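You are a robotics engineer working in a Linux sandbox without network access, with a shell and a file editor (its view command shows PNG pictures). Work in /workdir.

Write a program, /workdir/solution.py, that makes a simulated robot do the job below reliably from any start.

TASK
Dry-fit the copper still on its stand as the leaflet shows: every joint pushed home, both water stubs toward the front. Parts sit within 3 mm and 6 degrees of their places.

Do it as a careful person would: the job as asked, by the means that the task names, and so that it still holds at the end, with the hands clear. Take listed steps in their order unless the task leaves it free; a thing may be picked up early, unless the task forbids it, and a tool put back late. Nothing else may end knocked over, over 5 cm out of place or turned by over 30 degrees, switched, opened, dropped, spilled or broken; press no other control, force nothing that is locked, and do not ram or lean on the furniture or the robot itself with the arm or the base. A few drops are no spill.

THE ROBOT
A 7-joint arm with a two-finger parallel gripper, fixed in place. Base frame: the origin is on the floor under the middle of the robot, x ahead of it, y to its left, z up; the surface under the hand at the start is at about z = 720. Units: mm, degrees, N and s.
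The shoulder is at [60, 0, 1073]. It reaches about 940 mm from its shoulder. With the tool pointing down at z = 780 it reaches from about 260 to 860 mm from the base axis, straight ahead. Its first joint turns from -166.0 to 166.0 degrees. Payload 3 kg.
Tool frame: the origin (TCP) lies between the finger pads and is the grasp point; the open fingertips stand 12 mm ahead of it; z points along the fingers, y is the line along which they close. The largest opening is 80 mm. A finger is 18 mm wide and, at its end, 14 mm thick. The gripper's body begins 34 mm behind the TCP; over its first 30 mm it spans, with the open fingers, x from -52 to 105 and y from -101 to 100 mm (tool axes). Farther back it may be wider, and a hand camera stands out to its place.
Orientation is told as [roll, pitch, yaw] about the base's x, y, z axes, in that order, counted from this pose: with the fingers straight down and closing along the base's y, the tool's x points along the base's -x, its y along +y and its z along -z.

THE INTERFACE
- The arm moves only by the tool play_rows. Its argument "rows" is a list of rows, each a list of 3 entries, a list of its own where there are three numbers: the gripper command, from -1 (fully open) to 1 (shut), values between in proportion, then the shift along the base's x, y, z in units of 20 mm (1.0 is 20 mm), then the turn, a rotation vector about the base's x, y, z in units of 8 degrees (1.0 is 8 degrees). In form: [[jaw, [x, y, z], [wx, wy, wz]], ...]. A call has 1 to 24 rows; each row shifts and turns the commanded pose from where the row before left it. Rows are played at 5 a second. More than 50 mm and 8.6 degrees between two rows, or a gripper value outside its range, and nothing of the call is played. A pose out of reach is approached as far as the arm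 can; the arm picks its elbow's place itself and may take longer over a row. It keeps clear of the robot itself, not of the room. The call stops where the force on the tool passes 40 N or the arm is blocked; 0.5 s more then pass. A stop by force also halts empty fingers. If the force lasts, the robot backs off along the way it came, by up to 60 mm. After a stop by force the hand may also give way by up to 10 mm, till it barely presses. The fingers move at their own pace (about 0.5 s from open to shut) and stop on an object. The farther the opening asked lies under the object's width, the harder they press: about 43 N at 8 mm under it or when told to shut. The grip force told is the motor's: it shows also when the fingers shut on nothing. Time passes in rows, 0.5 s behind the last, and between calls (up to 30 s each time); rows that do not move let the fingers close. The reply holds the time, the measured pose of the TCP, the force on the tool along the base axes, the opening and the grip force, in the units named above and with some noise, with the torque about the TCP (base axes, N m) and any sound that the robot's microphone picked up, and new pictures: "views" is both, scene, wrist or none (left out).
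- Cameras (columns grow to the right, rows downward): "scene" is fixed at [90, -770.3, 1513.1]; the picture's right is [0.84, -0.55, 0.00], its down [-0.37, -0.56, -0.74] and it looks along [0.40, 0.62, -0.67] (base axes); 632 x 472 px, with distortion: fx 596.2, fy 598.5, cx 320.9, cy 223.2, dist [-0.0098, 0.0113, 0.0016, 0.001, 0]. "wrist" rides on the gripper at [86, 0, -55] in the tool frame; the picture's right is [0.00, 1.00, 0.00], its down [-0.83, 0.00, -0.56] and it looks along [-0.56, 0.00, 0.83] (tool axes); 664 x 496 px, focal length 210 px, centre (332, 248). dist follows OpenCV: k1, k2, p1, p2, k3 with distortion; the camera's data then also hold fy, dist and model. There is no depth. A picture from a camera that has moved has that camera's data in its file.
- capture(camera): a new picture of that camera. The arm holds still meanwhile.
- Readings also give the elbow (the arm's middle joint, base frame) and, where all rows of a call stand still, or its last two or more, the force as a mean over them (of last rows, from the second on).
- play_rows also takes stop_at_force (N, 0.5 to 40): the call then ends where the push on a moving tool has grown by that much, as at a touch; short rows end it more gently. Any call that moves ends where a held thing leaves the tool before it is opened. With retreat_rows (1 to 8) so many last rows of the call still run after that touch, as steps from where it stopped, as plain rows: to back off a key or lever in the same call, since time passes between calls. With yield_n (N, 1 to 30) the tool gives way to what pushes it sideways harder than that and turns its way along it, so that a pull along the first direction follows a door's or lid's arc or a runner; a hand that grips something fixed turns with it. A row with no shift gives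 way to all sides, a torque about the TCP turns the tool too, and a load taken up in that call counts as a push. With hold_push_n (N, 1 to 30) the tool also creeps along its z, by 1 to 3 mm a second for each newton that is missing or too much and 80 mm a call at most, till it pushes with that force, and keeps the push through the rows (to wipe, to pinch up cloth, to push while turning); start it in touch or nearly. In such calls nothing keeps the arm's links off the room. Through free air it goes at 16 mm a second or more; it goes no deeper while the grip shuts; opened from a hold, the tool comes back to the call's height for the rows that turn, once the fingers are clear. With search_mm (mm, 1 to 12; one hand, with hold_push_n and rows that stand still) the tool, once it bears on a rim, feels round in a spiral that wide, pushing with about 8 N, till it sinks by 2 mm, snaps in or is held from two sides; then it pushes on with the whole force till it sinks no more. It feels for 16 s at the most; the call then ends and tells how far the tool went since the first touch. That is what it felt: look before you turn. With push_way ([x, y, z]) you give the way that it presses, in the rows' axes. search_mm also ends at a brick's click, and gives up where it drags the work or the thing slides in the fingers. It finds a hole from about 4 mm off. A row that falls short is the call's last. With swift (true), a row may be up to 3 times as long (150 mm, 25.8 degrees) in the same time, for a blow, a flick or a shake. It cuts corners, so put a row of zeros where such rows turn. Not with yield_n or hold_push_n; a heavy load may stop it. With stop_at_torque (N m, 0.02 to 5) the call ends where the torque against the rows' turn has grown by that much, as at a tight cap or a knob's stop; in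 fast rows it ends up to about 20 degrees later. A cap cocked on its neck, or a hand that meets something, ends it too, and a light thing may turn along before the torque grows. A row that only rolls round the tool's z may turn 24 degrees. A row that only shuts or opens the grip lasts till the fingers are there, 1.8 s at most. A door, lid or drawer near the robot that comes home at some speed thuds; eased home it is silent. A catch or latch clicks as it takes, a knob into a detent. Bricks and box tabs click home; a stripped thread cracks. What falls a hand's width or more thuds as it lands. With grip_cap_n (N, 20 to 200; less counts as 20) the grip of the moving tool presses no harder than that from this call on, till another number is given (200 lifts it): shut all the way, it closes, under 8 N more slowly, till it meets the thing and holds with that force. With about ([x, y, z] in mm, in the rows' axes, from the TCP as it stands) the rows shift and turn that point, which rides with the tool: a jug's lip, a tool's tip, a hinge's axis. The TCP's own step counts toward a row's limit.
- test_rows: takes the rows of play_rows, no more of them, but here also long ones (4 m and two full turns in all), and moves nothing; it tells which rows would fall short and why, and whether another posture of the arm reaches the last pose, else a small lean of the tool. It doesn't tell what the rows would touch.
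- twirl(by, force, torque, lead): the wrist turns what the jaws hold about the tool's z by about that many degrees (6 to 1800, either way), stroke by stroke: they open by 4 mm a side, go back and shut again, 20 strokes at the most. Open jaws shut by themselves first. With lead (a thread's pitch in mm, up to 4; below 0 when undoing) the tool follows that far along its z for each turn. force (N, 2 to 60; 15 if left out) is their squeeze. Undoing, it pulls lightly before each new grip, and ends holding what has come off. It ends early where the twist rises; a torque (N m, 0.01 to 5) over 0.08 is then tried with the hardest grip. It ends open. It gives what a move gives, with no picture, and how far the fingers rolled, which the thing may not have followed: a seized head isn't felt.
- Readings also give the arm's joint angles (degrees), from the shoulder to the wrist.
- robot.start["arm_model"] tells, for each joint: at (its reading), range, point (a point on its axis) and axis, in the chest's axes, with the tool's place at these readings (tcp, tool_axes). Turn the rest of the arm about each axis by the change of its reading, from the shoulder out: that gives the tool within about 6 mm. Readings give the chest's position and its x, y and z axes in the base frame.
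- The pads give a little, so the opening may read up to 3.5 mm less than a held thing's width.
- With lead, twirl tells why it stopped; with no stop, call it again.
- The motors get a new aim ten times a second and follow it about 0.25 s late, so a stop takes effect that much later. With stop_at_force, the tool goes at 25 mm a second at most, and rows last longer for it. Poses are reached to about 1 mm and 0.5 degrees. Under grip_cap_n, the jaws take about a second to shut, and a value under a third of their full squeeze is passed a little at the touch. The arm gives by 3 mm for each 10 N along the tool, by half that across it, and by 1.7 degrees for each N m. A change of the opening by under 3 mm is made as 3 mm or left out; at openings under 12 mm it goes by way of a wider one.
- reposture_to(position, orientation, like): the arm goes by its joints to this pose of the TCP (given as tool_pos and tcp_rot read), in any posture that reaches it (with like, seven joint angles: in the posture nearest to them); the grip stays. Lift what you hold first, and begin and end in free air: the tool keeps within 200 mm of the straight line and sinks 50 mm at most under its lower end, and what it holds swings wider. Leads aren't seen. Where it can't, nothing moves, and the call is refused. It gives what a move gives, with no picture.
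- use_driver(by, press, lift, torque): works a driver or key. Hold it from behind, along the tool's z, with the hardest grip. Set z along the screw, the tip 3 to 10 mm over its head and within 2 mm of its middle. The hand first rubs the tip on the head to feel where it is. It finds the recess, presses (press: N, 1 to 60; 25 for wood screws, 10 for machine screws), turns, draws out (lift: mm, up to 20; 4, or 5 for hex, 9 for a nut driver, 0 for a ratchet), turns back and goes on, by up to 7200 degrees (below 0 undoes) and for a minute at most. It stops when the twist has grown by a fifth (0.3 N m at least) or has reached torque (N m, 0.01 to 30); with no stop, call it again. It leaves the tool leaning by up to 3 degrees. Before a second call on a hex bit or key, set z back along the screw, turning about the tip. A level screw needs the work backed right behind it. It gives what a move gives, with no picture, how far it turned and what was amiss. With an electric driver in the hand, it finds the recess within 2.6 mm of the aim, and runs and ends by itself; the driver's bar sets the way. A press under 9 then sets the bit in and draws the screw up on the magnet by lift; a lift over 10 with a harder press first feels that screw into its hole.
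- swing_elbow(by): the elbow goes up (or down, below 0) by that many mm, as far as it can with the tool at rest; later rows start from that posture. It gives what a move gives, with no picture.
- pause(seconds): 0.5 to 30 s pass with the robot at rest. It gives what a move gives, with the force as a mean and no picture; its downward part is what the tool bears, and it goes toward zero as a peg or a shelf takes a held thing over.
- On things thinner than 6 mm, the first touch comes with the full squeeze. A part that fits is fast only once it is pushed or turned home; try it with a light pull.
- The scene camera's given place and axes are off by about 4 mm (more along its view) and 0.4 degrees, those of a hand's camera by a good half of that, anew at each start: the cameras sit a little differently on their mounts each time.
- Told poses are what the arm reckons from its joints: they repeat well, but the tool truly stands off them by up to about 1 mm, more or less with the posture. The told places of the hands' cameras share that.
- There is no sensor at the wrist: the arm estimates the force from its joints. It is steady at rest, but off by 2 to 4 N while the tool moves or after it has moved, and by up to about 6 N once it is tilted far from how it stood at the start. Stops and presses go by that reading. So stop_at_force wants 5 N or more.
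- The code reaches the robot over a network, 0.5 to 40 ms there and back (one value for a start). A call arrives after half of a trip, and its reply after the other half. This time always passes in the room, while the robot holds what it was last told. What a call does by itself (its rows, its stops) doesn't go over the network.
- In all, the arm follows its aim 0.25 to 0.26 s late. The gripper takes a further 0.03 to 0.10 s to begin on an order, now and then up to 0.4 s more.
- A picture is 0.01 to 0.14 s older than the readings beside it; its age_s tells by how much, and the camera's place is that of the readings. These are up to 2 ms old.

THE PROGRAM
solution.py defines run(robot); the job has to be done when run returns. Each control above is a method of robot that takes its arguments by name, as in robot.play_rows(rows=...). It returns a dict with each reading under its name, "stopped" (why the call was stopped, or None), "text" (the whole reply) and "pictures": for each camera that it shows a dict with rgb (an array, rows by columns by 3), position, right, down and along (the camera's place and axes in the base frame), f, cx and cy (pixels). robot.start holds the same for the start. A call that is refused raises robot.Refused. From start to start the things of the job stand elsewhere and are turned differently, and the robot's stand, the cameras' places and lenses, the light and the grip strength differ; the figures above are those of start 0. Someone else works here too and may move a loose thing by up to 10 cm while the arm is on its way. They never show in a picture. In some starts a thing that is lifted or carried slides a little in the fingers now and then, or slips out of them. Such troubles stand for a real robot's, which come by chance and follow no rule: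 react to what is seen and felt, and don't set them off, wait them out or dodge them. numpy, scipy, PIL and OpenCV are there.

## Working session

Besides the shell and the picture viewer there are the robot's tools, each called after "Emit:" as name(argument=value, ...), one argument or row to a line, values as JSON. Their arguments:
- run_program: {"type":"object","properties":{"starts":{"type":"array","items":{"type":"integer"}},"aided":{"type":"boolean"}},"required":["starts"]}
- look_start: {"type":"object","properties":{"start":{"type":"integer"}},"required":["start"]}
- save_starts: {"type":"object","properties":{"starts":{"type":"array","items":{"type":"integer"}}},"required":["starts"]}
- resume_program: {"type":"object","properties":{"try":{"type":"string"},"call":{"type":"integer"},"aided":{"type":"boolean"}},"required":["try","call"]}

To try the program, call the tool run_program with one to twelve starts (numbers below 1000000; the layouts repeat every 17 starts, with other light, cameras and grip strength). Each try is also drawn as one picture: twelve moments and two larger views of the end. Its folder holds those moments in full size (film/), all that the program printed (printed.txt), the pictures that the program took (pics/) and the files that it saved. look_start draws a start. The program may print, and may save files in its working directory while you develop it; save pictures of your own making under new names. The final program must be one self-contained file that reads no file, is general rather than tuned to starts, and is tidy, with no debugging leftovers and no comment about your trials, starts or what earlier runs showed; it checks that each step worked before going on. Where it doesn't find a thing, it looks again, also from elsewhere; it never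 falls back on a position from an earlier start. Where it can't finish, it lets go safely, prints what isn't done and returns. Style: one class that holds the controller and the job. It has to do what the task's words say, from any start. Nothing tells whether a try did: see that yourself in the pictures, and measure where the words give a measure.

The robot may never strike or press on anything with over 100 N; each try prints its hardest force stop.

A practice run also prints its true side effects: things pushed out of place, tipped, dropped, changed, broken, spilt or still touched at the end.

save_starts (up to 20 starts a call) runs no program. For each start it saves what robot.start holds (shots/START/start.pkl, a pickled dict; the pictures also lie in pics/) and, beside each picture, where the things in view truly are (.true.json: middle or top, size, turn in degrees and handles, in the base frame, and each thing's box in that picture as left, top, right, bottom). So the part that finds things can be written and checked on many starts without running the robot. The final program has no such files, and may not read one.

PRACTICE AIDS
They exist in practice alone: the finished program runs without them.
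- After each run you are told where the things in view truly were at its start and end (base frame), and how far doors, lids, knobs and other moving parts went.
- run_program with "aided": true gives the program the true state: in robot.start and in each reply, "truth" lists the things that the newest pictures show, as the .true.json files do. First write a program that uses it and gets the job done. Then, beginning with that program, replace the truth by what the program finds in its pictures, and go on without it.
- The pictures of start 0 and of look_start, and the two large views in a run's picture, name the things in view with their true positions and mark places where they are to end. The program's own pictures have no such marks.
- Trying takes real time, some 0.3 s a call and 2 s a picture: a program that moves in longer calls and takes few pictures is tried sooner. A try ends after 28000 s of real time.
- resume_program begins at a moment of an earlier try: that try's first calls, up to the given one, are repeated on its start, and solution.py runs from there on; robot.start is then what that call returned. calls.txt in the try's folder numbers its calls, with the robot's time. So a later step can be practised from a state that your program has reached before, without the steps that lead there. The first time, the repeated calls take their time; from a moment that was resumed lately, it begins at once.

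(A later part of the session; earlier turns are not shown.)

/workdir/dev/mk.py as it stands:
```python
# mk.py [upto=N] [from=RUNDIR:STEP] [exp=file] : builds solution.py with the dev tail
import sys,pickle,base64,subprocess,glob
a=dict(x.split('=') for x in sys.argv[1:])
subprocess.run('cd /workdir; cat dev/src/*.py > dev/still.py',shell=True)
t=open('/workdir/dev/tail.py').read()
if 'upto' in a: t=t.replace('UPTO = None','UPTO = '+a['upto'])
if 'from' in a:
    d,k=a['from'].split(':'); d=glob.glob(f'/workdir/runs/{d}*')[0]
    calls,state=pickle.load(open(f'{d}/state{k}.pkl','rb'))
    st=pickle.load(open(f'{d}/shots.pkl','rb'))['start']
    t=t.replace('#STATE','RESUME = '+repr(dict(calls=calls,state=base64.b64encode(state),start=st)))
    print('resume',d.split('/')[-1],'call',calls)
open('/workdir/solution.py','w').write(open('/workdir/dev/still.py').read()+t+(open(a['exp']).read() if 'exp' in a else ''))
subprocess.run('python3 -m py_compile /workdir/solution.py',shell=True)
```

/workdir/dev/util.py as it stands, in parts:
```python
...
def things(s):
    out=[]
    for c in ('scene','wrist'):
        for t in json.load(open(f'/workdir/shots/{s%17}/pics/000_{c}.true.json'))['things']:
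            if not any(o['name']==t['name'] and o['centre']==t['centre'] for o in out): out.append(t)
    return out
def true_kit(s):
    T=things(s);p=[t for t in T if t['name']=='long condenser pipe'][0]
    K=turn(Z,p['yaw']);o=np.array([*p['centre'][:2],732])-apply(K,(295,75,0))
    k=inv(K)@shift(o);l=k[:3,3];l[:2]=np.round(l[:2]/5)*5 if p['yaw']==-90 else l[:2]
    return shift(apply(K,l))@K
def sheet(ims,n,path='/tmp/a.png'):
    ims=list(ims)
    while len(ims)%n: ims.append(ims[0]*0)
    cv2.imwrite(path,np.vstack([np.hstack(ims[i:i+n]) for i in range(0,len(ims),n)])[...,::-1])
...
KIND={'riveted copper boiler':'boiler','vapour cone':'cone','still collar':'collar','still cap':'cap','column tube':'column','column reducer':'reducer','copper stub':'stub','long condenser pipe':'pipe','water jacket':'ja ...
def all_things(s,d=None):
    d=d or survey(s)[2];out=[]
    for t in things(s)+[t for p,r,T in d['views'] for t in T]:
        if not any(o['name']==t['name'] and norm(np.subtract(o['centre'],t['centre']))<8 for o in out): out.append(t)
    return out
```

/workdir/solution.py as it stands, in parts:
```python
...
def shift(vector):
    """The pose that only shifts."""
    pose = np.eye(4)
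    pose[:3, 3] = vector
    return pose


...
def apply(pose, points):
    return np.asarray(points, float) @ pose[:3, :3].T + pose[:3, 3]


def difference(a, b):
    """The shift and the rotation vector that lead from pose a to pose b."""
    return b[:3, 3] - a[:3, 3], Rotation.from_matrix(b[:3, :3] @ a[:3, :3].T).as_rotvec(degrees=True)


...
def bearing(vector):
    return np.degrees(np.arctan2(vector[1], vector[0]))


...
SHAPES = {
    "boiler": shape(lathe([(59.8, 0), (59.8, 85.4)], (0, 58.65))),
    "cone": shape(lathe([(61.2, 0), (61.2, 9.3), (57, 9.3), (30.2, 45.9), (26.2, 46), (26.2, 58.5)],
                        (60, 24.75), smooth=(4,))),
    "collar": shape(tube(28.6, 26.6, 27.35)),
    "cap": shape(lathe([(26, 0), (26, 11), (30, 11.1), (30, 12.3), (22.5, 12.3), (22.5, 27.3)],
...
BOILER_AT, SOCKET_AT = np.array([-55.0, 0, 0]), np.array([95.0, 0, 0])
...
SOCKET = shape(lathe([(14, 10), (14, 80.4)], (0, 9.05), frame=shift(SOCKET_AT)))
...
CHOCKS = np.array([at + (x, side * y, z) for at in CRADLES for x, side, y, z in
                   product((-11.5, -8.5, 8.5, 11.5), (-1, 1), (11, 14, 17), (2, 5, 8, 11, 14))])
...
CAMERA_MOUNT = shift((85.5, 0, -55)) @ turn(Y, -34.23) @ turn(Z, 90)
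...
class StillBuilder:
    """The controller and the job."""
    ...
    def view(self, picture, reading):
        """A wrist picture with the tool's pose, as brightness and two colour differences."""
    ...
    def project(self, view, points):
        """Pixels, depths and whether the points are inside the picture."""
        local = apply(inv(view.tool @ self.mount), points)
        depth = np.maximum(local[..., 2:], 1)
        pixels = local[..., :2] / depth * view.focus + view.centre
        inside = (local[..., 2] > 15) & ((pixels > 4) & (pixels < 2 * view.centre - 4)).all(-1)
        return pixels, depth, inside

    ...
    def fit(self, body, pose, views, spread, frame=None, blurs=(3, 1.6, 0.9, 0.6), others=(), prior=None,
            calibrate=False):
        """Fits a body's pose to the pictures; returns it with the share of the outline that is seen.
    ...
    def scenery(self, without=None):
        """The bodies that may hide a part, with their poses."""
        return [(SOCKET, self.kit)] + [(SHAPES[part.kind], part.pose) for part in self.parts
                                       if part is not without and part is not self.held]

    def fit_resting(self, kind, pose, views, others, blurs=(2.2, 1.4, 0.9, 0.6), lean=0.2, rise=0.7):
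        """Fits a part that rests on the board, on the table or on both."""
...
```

```bash
cd /workdir; cat runs/011_start0/log.txt | cut -c1-230
```

```text
[47 66s 85r v13] calibrated 0.71 [-2.35 -0.43 -2.01] [-0. -0.  0.] [1.54 0.34 1.93] [0.18 0.43 0.23] [ 499.7  -190.34  731.54] F [ 0. -0.  0.]
[47 66s 85r v13] found boiler 1.74 | est-true [-0.86 -0.09 -0.14] yaw 149.0/-90 tilt 0/0.1 F [ 0. -0.  0.]
[47 66s 85r v13] found cone 2.09 | est-true [-0.99  0.2  -0.1 ] yaw 165.0/-180 tilt 0/0.4 F [ 0. -0.  0.]
[47 66s 85r v13] found swan neck 1.91 | est-true [-1.92 -0.29 -0.44] yaw 75.0/75 tilt 0/1.6 F [ 0. -0.  0.]
[47 66s 85r v13] found cap 2.01 | est-true [-1.33  0.06  0.77] yaw -90.0/-90 tilt 0/0.0 F [ 0. -0.  0.]
[47 66s 85r v13] found reducer 1.99 | est-true [-1.   -0.21 -0.06] yaw -90.0/-90 tilt 0/0.0 F [ 0. -0.  0.]
[47 66s 85r v13] found collar 1.94 | est-true [-1.32 -0.2  -0.37] yaw -90.0/-90 tilt 0/0.1 F [ 0. -0.  0.]
[47 66s 85r v13] found column 2.03 | est-true [-1.52  0.06  0.14] yaw -65.0/-90 tilt 0/0.1 F [ 0. -0.  0.]
[47 66s 85r v13] found pipe 1.97 | est-true [-1.35 -0.9  -0.56] yaw -90.0/-95 tilt 0/0.4 F [ 0. -0.  0.]
[47 66s 85r v13] found jacket 1.85 | est-true [-1.77 -0.88 -1.01] yaw -90.0/-91 tilt 0/0.1 F [ 0. -0.  0.]
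[47 66s 85r v13] found stub 2.04 | est-true [-2.16 -0.23 -0.07] yaw -170.0/-90 tilt 0/0.0 F [ 0. -0.  0.]
[47 66s 85r v13] found stub 1.76 | est-true [-2.41 -0.36 -1.01] yaw -90.0/-90 tilt 90/90.1 F [ 0. -0.  0.]
[47 66s 85r v13] found stub 1.75 | est-true [-2.65  0.38 -0.31] yaw -90.0/-89 tilt 90/90.2 F [ 0. -0.  0.]
[47 66s 85r v13] found tee 1.95 | est-true [-1.96 -0.36 -0.15] yaw -90.0/-90 tilt 180/179.9 F [ 0. -0.  0.]
[47 66s 86r v13] found tee 1.54 | est-true [-1.8  -0.92 -1.44] yaw -28.0/-27 tilt 0/0.0 F [ 0. -0.  0.]
[47 66s 86r v13] === checkpoint 0 F [ 0. -0.  0.]
[47 66s 86r v13] plan boiler 0.71 [ 0.  59.2 73. ] [ 0.  0. -1.] 75 F [ 0. -0.  0.]
[54 78s 97r v15] measure boiler 0.56 [ 0.63 -0.47  0.35] [-0.22  0.13  0.  ] | est-true [-0.13 -0.4   0.21] yaw 149.0/-90 tilt 0/0.4 F [-0. -2. -0.]
[63 88s 112r v15] gripped 2.50 1.20 [ 0.51 -0.52  0.08] [ 0.16 -0.27  0.22] F [-2. -1.  0.]
[70 99s 134r v17] held boiler 0.66 [-0.35  1.05  0.14] [-0.42  0.01 -0.14] slid 0.66 [-0.34  1.09  0.13] [-0.42  0.01 -0.01] | est-true [-39.39  -0.39  -0.22] yaw -136.0/-15 tilt 0/0.4 F [ 1. -0. -3.]
[74 104s 143r v17] enter 12 [0. 0.] 7.37 [ 0.16 -0.25] F [ 0. -2. -4.]
[75 109s 154r v17] push 12 0.17 F [-1. -2. -1.]
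[76 112s 165r v17] push 20 -0.03 F [-0.  0. -1.]
[84 120s 175r v19] measure boiler 0.67 [ 0.1  -0.65 -0.05] [-0.32 -0.04 -0.01] | est-true [ 0.23 -0.62  0.14] yaw -136.0/-90 tilt 0/0.3 F [ 1.  0. -1.]
[84 120s 175r v19] placed boiler [-0.57 -0.53 -0.09] [-0.33 -0.03 -0.22] F [ 1.  0. -1.]
[84 120s 175r v19] === checkpoint 1 F [ 1.  0. -1.]
[84 120s 176r v19] plan vapour cone 0.63 [ 0.  0. 60.] [ 0.  0. -1.] -15 F [ 1.  0. -1.]
[94 132s 189r v21] measure cone 0.71 [ 0.73 -0.58 -0.21] [ 0.01  0.16 -0.  ] | est-true [-0.17 -0.38 -0.32] yaw 165.0/-180 tilt 0/0.6 F [ 0. -1.  1.]
[102 142s 200r v21] gripped 52.90 52.40 [ 0.07  0.2  -0.43] [ 0.16  0.17 -0.09] F [ 0. -1.  2.]
[113 156s 225r v23] measure boiler 0.70 [-0.28  0.08  0.23] [ 0.11  0.22 -0.51] | est-true [ 0.13 -0.62  0.36] yaw -136.0/-91 tilt 0/0.3 F [-1. -1. -2.]
[113 156s 225r v23] held cone 0.62 [-0.32 -0.23 -0.13] [ 0.25 -0.04  0.  ] slid 0.62 [-0.32 -0.24 -0.13] [ 0.26 -0.04 -0.  ] | est-true [-40.    -0.12  -0.19] yaw -120.0/-105 tilt 0/0.1 F [-1. -1. -2.]
[118 163s 234r v23] enter 8.40 [0. 0.] 3.80 [-0.02 -0.11] F [-0. -2. -1.]
[119 167s 243r v23] push 12 -0.10 F [-1. -2.  0.]
[120 170s 256r v23] push 20 -0.20 F [-0. -1. -1.]
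[128 178s 266r v25] measure cone 0.78 [ 0.23 -0.25 -0.33] [-0.35 -0.01 -0.08] | est-true [ 0.13 -0.69 -0.62] yaw -120.0/-91 tilt 0/0.5 F [ 1. -2. -1.]
[128 178s 266r v25] placed vapour cone [ 0.91 -0.46 -0.53] [-0.26 -0.25 -0.1 ] F [ 1. -2. -1.]
[128 178s 266r v25] === checkpoint 2 F [ 1. -2. -1.]
[128 178s 266r v25] plan collar 0.66 [ 0.  0. 19.] [ 0.  0. -1.] -45 F [ 1. -2. -1.]
[137 188s 277r v27] measure collar 0.67 [ 1.86  0.1  -0.19] [ 0.02 -0.15  4.11] | est-true [ 0.51 -0.11 -0.56] yaw -90.0/-86 tilt 0/0.2 F [ 1. -1.  1.]
[145 198s 289r v27] gripped 57.10 57.20 [-0.29  0.   -0.24] [-0.3  -0.06  0.02] F [-0. -0.  0.]
[154 210s 313r v29] measure cone 0.66 [-0.55  0.91  0.14] [ 0.67  0.43 -1.12] | est-true [-0.2  -0.13 -0.48] yaw -120.0/-92 tilt 0/0.4 F [-0. -1.  0.]
[154 210s 313r v29] held collar 0.59 [-0.12  0.18 -0.32] [-0.53  0.48  0.  ] slid 0.59 [-0.11  0.2  -0.33] [-0.63  0.52  0.01] | est-true [ 20.96  32.35 -61.74] yaw -140.0/-136 tilt 0/0.3 F [-0. -1.  0.]
[157 215s 320r v29] enter 12.50 [0. 0.] 8.59 [-0.31  0.12] F [-1. -0.  1.]
[158 216s 323r v29] slid 4.89 F [-0. -1.  1.]
[159 220s 334r v29] push 12 0.10 F [-1. -2.  0.]
[160 223s 348r v29] push 20 0.10 F [-2. -2.  2.]
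[168 232s 358r v31] measure collar 0.57 [-0.76  0.57 -0.11] [-0.13 -0.23 -0.26] | est-true [ 0.33 -0.67 -0.45] yaw -141.0/-92 tilt 0/0.1 F [-1. -2.  2.]
[168 232s 358r v31] placed collar [ 0.43  0.52 -0.02] [-0.17 -0.43 -0.06] F [-1. -2.  2.]
[168 232s 358r v31] === checkpoint 3 F [-1. -2.  2.]
[168 232s 358r v31] plan cap 0.33 [ 0.  0. 26.] [ 0.  0. -1.] 0 F [-1. -2.  2.]
[176 241s 369r v33] measure cap 0.60 [ 1.16 -0.54 -0.71] [-0.09 -0.01 -0.52] | est-true [-0.17 -0.45  0.06] yaw -90.0/-91 tilt 0/0.1 F [ 0. -1.  0.]
[181 248s 378r v33] gripped 44.10 45 [-0.02  0.14  0.39] [ 0.14 -0.05  0.16] F [ 1. -2.  2.]
[190 260s 398r v35] measure collar 0.49 [0.07 0.22 0.19] [-0.1  -0.41  0.02] | est-true [ 0.31 -0.43 -0.26] yaw -141.0/-92 tilt 0/0.5 F [-1. -1.  1.]
[190 260s 398r v35] held cap 0.61 [ 0.   -0.07 -0.37] [0.09 0.9  0.  ] slid 0.61 [ 0.02 -0.08 -0.37] [0.1  0.93 0.  ] | est-true [ 0.61 -0.04 -0.68] yaw -92.0/-92 tilt 0/0.9 F [-1. -1.  1.]
[195 266s 406r v35] enter 11 [0. 0.] 6.74 [-0.03  0.1 ] F [-2. -2. -0.]
[196 270s 415r v35] push 12 -0.36 F [-2. -1.  3.]
[197 274s 430r v35] push 20 -0.46 F [-1. -1.  2.]
[205 283s 440r v37] measure cap 0.66 [-0.58  0.4   0.  ] [0.4  0.59 0.41] | est-true [ 0.05 -0.43  0.23] yaw -92.0/-92 tilt 0/0.4 F [-0. -3.  0.]
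[205 283s 440r v37] placed cap [-0.32  0.06 -0.46] [0.36 0.79 0.36] F [-0. -3.  0.]
[205 283s 440r v37] === checkpoint 4 F [-0. -3.  0.]
[205 283s 440r v37] plan column tube 0.52 [ 0.  0. 66.] [ 0.  0. -1.] -30 F [-0. -3.  0.]
[214 293s 450r v39] measure column 0.74 [ 1.68 -0.32 -0.75] [ 0.02  0.02 -0.39] | est-true [ 0.17 -0.28 -0.61] yaw -65.0/-90 tilt 0/0.1 F [-1. -2. -1.]
[219 300s 458r v39] gripped 40.90 41 [0.17 0.   0.36] [ 0.09  0.03 -0.17] F [-0. -2.  0.]
[228 312s 481r v41] measure cap 0.63 [-0.35  0.38  0.05] [-0.03 -0.03  0.01] | est-true [-0.3  -0.04  0.28] yaw -92.0/-92 tilt 0/0.4 F [-2. -0.  0.]
[228 312s 481r v41] held column 0.64 [-0.21 -0.14 -0.31] [0.12 0.03 0.  ] slid 0.64 [-0.22 -0.14 -0.31] [0.12 0.03 0.  ] | est-true [ 0.59 -0.81 -1.  ] yaw -97.0/-122 tilt 0/0.5 F [-2. -0.  0.]
[231 317s 492r v41] enter 15.30 [0. 0.] 10.82 [-0.09 -0.15] F [-0. -2.  1.]
[232 318s 495r v41] slid 4.73 F [-0. -1. -1.]
[233 322s 508r v41] push 12 0.13 F [-1. -2.  2.]
[234 326s 527r v41] push 20 0.03 F [ 0. -2.  1.]
[242 334s 538r v43] measure column 0.65 [-0.77  0.49 -0.05] [0.06 0.17 0.07] | est-true [ 0.04 -0.76 -0.25] yaw -97.0/-92 tilt 0/0.4 F [ 0. -1.  1.]
[242 334s 538r v43] placed column tube [ 0.13  0.4  -0.03] [-0.07  0.    0.16] F [ 0. -1.  1.]
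[242 334s 538r v43] === checkpoint 5 F [ 0. -1.  1.]
[242 334s 538r v43] plan reducer 0.77 [ 0.  0. 64.] [ 0.  0. -1.] -105 F [ 0. -1.  1.]
[249 345s 549r v45] measure reducer 0.73 [ 1.05 -0.34  0.19] [-0.01  0.01 -0.09] | est-true [ 0.06 -0.55  0.13] yaw -90.0/-90 tilt 0/0.0 F [-0. -2. -1.]
[256 353s 560r v45] gripped 18.10 18.10 [ 0.05  0.04 -0.03] [ 0.03 -0.31 -0.28] F [ 1. -1.  0.]
[264 366s 591r v47] measure column 0.68 [-0.47  0.41 -0.25] [ 0.15  0.13 -0.37] | est-true [-0.34 -0.46 -0.5 ] yaw -97.0/-92 tilt 0/0.5 F [ 0. -2.  1.]
[264 366s 591r v47] held reducer 0.73 [-0.74  0.33  0.22] [-0.29 -0.23 -0.  ] slid 0.74 [-0.77  0.34  0.33] [-0.31 -0.13  0.  ] | est-true [ 20.63  34.3  -34.9 ] yaw 164.0/163 tilt 1/0.6 F [ 0. -2.  1.]
[267 371s 605r v47] enter 28 [0. 0.] 23.96 [ 0.1  -0.45] F [-0. -2. -1.]
[268 372s 614r v47] slid 4.76 F [-2.  0. -1.]
[269 376s 635r v47] push 12 0.66 F [-1. -2.  2.]
[270 380s 655r v47] push 20 0.56 F [-1. -2.  3.]
[278 389s 666r v49] measure reducer 0.66 [-0.92  0.04  0.18] [-0.16 -0.07  0.1 ] | est-true [-0.9  -0.27  0.38] yaw 164.0/-92 tilt 0/0.1 F [ 0. -1. -0.]
[278 389s 666r v49] placed reducer [0.29 0.3  0.73] [-0.26 -0.32 -0.  ] F [ 0. -1. -0.]
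[278 389s 666r v49] === checkpoint 6 F [ 0. -1. -0.]
[278 389s 666r v49] plan riser stub 0.31 [ 0.  0. 38.] [ 0.  0. -1.] -60 F [ 0. -1. -0.]
[288 402s 679r v51] measure stub 0.69 [ 1.94 -0.06  0.34] [-0.02 -0.09  0.22] | est-true [-0.26 -0.29  0.26] yaw -170.0/-90 tilt 0/0.1 F [-0. -2.  0.]
[294 410s 686r v51] gripped 15.10 15.80 [0.09 0.08 0.54] [-0.03 -0.39 -0.02] F [ 0. -1.  0.]
[304 423s 711r v53] measure reducer 0.66 [ 0.52 -0.43 -1.09] [0.04 0.16 0.09] | est-true [-0.28 -0.72 -0.71] yaw 164.0/-92 tilt 0/0.3 F [-1. -2. -0.]
[304 423s 711r v53] held stub 0.72 [-0.35  0.07  0.4 ] [-0.08 -0.11  0.  ] slid 0.73 [-0.72  0.05  0.74] [-0.06  0.16 -0.  ] | est-true [ 0.22 -0.6  -0.23] yaw 129.0/-152 tilt 1/0.5 F [-1. -2. -0.]
[308 429s 723r v53] enter 13 [0. 0.] 8.88 [-0.12 -0.3 ] F [-2. -2. -0.]
[309 430s 728r v53] slid 4.58 F [ 0. -2.  1.]
[310 434s 746r v53] push 12 1.28 F [-2. -2.  3.]
[311 438s 766r v53] push 20 1.28 F [-1. -1.  3.]
[319 446s 776r v55] measure stub 0.57 [-1.66  1.17 -0.28] [ 1.14  1.61 -0.13] | est-true [-0.26 -0.25 -0.73] yaw 129.0/-92 tilt 0/2.0 F [-1. -2.  2.]
[319 446s 776r v55] placed riser stub [-0.71  1.    0.99] [ 1.11  1.3  -0.23] F [-1. -2.  2.]
[319 446s 776r v55] === checkpoint 7 F [-1. -2.  2.]
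[319 446s 776r v55] plan condenser pipe 0.50 [  0.   0. 260.] [ 0.  0. -1.] 45 F [-1. -2.  2.]
[328 458s 788r v57] measure pipe 0.76 [0.67 0.6  0.32] [ 0.02 -0.09  0.41] | est-true [-0.89 -0.34 -0.24] yaw -90.0/-95 tilt 0/0.3 F [-0. -3.  1.]
[336 467s 801r v57] gripped 15.30 15.70 [-0.34 -0.04 -0.01] [ 0.36 -0.1   0.04] F [ 0. -2.  0.]
[344 478s 824r v59] held pipe 0.61 [-0.41 -0.39  0.  ] [ 0.08 -0.09  0.  ] slid 0.61 [-0.42 -0.39 -0.  ] [ 0.08 -0.09  0.  ] | est-true [-35.42  19.69  -0.94] yaw -41.0/-45 tilt 0/0.2 F [ 0. -2. -1.]
[347 483s 832r v59] enter 40.40 [0. 0.] 36.37 [0.1  0.01] F [-1. -1. -0.]
[348 485s 838r v59] slid 4.97 F [ 0. -2. -2.]
[349 489s 850r v59] push 12 0.47 F [-0. -2.  1.]
[350 493s 865r v59] push 20 0.37 F [-2. -1.  2.]
[358 501s 876r v61] measure pipe 0.70 [-1.26 -0.92 -0.21] [-0.19  0.2   0.01] | est-true [-0.31 -0.8  -0.36] yaw -41.0/-90 tilt 0/0.3 F [ 1. -1.  0.]
[358 501s 876r v61] placed condenser pipe [-0.41 -1.15  0.16] [-0.29  0.17 -0.04] F [ 1. -1.  0.]
[358 501s 876r v61] === checkpoint 8 F [ 1. -1.  0.]
[366 538s 927r v63] measure tee 0.67 [1.69 0.18 0.03] [0.08 0.09 0.18] | est-true [-0.29 -0.14 -0.13] yaw -90.0/-90 tilt 180/179.9 F [ 1. -2.  2.]
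[374 547s 940r v63] gripped 24.60 24.60 [ 0.07 -0.36 -0.32] [0.2  0.35 0.17] F [-2. -2.  2.]
[384 558s 962r v65] measure tee 0.76 [-0.27 -0.18 -0.37] [ 0.   -0.09  0.18] | est-true [-0.33 -0.49 -0.19] yaw -135.0/-135 tilt 180/179.6 F [-0. -4.  1.]
[384 558s 981r v65] plan lower tee 4.15 [-7.61  0.    2.53] [0.95 0.   0.31] 0 F [-0. -4.  1.]
[392 586s 1004r v67] measure tee 0.66 [0.26 0.31 0.08] [ 0.07 -0.05  0.05] | est-true [-0.05 -0.16 -0.12] yaw -135.0/-135 tilt 180/179.6 F [ 0. -2.  3.]
[399 594s 1015r v67] gripped 24.00 24.60 [ 0.35 -0.21 -0.09] [-0.01  0.06  0.06] F [ 0. -4.  5.]
[408 607s 1036r v69] measure pipe 0.60 [ 4.08 -2.42 -0.08] [-0.6  -0.75  0.4 ] | est-true [ 1.96 -1.78 -0.46] yaw -41.0/-90 tilt 0/1.1 F [ 2. -2.  2.]
[408 607s 1036r v69] held tee 0.64 [-0.09 -0.06 -0.49] [0.03 0.01 0.47] slid 0.64 [-0.04 -0.05 -0.53] [0.06 0.05 0.56] | est-true [ 64.94 -23.3  -18.86] yaw 179.0/180 tilt 179/179.5 F [ 2. -2.  2.]
[412 612s 1045r v69] enter 233.50 [0. 0.] 228.97 [0.04 0.12] F [ 1. -0.  2.]
[415 626s 1091r v69] slid 6.18 F [0. 8. 4.]
[416 630s 1106r v69] push 12 0.08 F [ 2. -2.  4.]
[417 633s 1115r v69] push 20 -0.02 F [ 3. -3.  4.]
[425 641s 1125r v71] measure tee 0.65 [ 1.05  1.99 -0.03] [-1.8   0.79  0.15] | est-true [-0.65 -0.49 -0.18] yaw -180.0/-179 tilt 178/178.2 F [ 1. -2.  1.]
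[425 641s 1125r v71] placed lower tee [-1.59  3.91 -0.1 ] [-0.9   1.03  0.62] F [ 1. -2.  1.]
[425 641s 1125r v71] === checkpoint 9 F [ 1. -2.  1.]
[425 641s 1170r v71] plan lower water stub 2.93 [-3.94  0.   26.69] [ 0.98  0.   -0.17] -60 F [ 1. -2.  1.]
[436 686s 1205r v73] measure stub 0.59 [ 2.54  0.14 -0.24] [ 5.68  0.09 -0.35] | est-true [ 0.14 -0.36 -1.29] yaw -90.0/-90 tilt 90/90.0 F [-1. -4.  0.]
[442 693s 1218r v73] gripped 23.20 15.80 [-0.03 -0.03  0.27] [-0.16  0.14 -0.22] F [-1. -2.  1.]
Traceback (most recent call last):
  File "solution.py", line 1431, in run
    else: b.build()
          ~~~~~~~^^
  File "solution.py", line 1355, in build
    self.do_step(len(self.fitted))
    ~~~~~~~~~~~~^^^^^^^^^^^^^^^^^^
  File "solution.py", line 1346, in do_step
    self.pick(part, plan)
    ~~~~~~~~~^^^^^^^^^^^^
  File "solution.py", line 1203, in pick
    self.grip(part, plan)
    ~~~~~~~~~^^^^^^^^^^^^
  File "solution.py", line 1197, in grip
    raise Setback(f"the fingers did not shut well on the {part.kind}")
<run_path>.Setback: the fingers did not shut well on the stub
```

View /workdir/runs/011_start0/film.png

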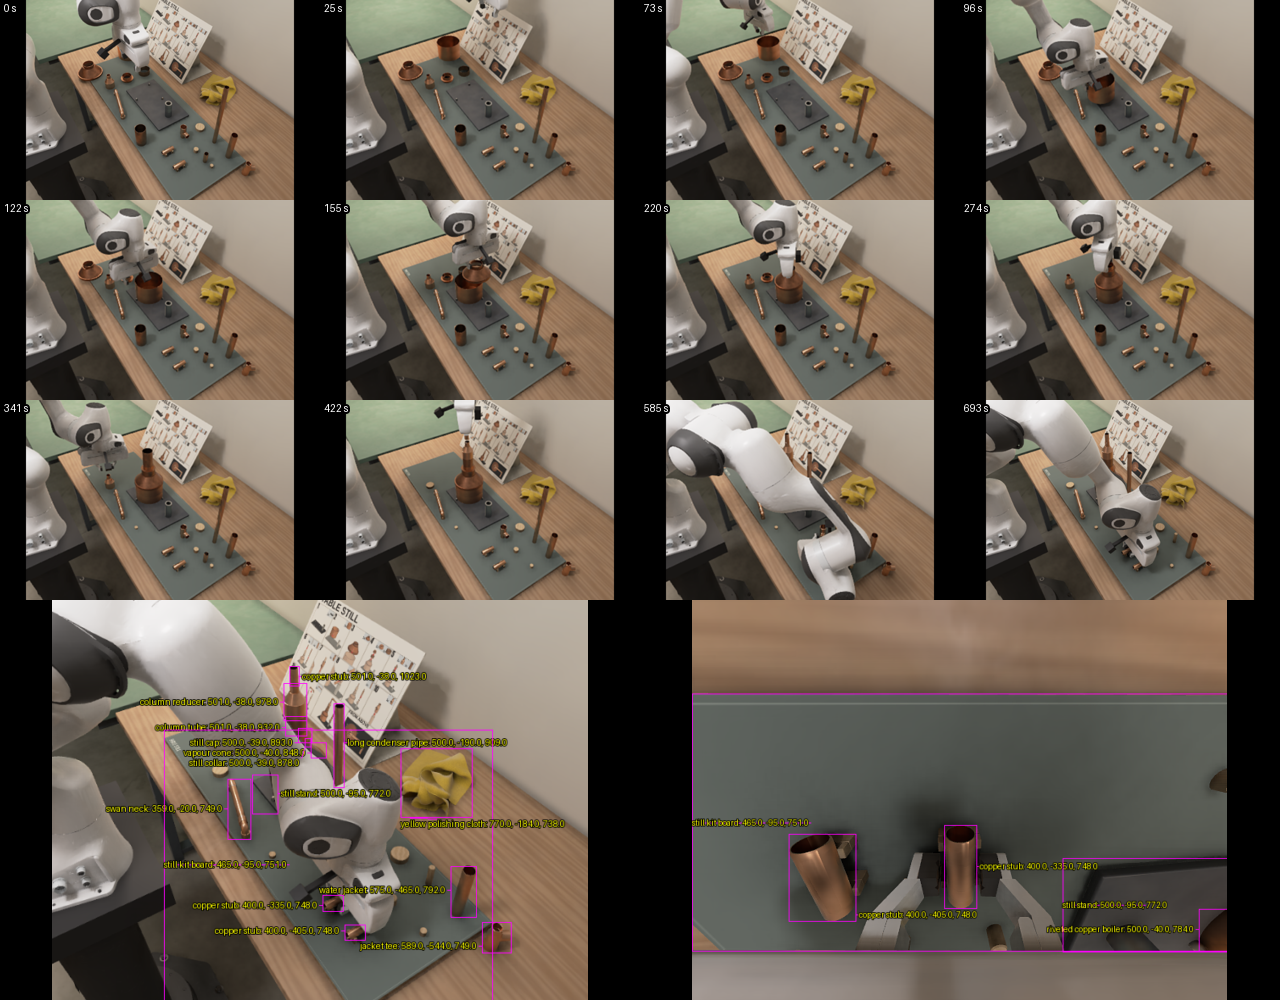

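```bash
cd /workdir
cat >> dev/util.py <<'E'
def shots(run):
    d=pickle.load(open(glob.glob(f'/workdir/runs/{run}*')[0]+'/shots.pkl','rb'))
    for s in d['shots']: s['pic']['rgb']=cv2.imdecode(s['pic']['rgb'],1)
    s=d['shots'][0]; st=dict(s['reading'],pictures=dict(wrist=s['pic']),**d['start'])
    b=StillBuilder(Record(start=st,Refused=RuntimeError))
    def at(i,state=None):
        s=d['shots'][i]; vars(b).update(pickle.loads(s['state'])); b.clutter=np.float64(b.clutter); b.reading=s['reading']
        return b.view(s['pic'],s['reading'])
    return b,at,d['shots']
def err(kind,pose,truth):
    local=SHAPES[kind].points;c=apply(pose,(local.min(0)+local.max(0))/2)
    same=[t for t in truth if KIND.get(t['name'])==kind]
    return c-min(same,key=lambda t:norm(c-t['centre']))['centre'] if same else np.full(3,np.nan)
E
cat > /tmp/c.py <<'E'
import sys; sys.path.insert(0,'/workdir/dev')
from util import *
b,at,S=shots('011')
V=[at(i) for i in range(13)]
at(9); k0,m0,P0=b.kit,b.mount,[p.pose for p in b.parts]; T=things(0)+all_things(0)
print('far', np.array([err(p.kind,p.pose,T) for p in b.parts]).T)
for name,views in (('close',V[9:]),('all',V)):
    at(9)
    kit,q=b.fit(SOCKET,b.kit,views,(5,5,5,.02,.02,.02),b.kit@shift(SOCKET_AT),(8,5,3,1.6,.9,.6),b.scenery()[1:],calibrate=True)
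    print(name,q,apply(kit,SOCKET_AT),difference(CAMERA_MOUNT,b.mount),bearing(kit[:3,0]))
    print(' shifted',np.array([err(p.kind,kit@inv(k0)@p.pose,T) for p in b.parts]).T)
    print(' refit',np.array([err(p.kind,b.fit_resting(p.kind,p.pose,V[:9],b.scenery(p),rise=2)[0],T) for p in b.parts]).T)
ims=[]
for i in (71,72):
    v=at(i); K=true_kit(0)
    uv=b.project(v,apply(K,CHOCKS[CHOCKS[:,2]==14]))[0]; c=b.project(v,apply(K,[(240,-100,14)]))[0][0].astype(int)
    im=np.clip(v.rgb*1.6,0,255).astype(np.uint8)[c[1]-50:c[1]+50,c[0]-50:c[0]+50]; im=cv2.resize(im,None,fx=7,fy=7,interpolation=cv2.INTER_CUBIC)
    for p in (uv-c+50.5)*7: cv2.circle(im,tuple(p.astype(int).tolist()),2,(0,255,0),-1)
    ims.append(im)
sheet(ims,2)
E
python3 /tmp/c.py
```

```text
far [[ 2.41  2.31  1.87  2.34  2.18  2.29  2.01  1.87  2.19  2.04  1.7   1.89  1.97  2.46]
 [ 0.09  0.17  0.4   0.03  0.29  0.04  0.17 -0.11 -0.22 -0.24 -0.2  -0.09 -0.32 -0.64]
 [ 2.65  2.    2.72  2.62  1.84  2.24  2.1   1.95  2.05  2.15  1.31  1.52  1.85  1.62]]
close 0.7108434041442326 [ 499.7  -190.34  731.54] (array([1.54, 0.34, 1.93]), array([0.18, 0.43, 0.23])) -90.0471638315778
 shifted [[ 0.05 -0.04 -0.48 -0.01 -0.17 -0.06 -0.35 -0.49 -0.17 -0.31 -0.65 -0.46 -0.38  0.11]
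 [-0.34 -0.26 -0.02 -0.39 -0.14 -0.38 -0.25 -0.53 -0.65 -0.66 -0.63 -0.52 -0.74 -1.07]
 [ 0.64 -0.02  0.71  0.6  -0.17  0.23  0.08 -0.05  0.05  0.15 -0.7  -0.49 -0.15 -0.38]]
 refit [[-0.86 -0.99 -1.92 -1.33 -1.   -1.32 -1.52 -1.35 -1.75 -2.16 -2.41 -2.65 -1.96 -1.98]
 [-0.09  0.2  -0.29  0.06 -0.21 -0.2   0.06 -0.9  -0.88 -0.23 -0.36  0.38 -0.36 -0.89]
 [-0.14 -0.1  -0.44  0.77 -0.06 -0.37  0.14 -0.56 -1.02 -0.07 -1.01 -0.31 -0.15 -1.37]]
all 0.7438461024269877 [ 499.71 -190.34  731.52] (array([2.14, 0.26, 2.2 ]), array([0.21, 0.15, 0.13])) -90.04716386702673
 shifted [[ 0.06 -0.03 -0.48 -0.01 -0.16 -0.06 -0.34 -0.49 -0.16 -0.3  -0.64 -0.46 -0.37  0.11]
 [-0.33 -0.25 -0.02 -0.39 -0.13 -0.38 -0.25 -0.53 -0.64 -0.66 -0.63 -0.51 -0.74 -1.06]
 [ 0.63 -0.04  0.69  0.59 -0.19  0.22  0.06 -0.06  0.04  0.13 -0.72 -0.51 -0.17 -0.4 ]]
 refit [[ 0.06 -0.03 -0.58 -0.08 -0.13 -0.14 -0.39 -0.46 -0.31 -0.49 -0.75 -0.84 -0.52 -0.2 ]
 [-0.19 -0.08 -0.02 -0.25 -0.13 -0.3  -0.14 -0.49 -0.57 -0.4  -0.6   0.66 -0.64 -0.88]
 [ 0.2  -0.27  0.51  0.49 -0.27 -0.08  0.02 -0.28 -0.07  0.27 -1.07  0.25 -0.25 -0.46]]
```

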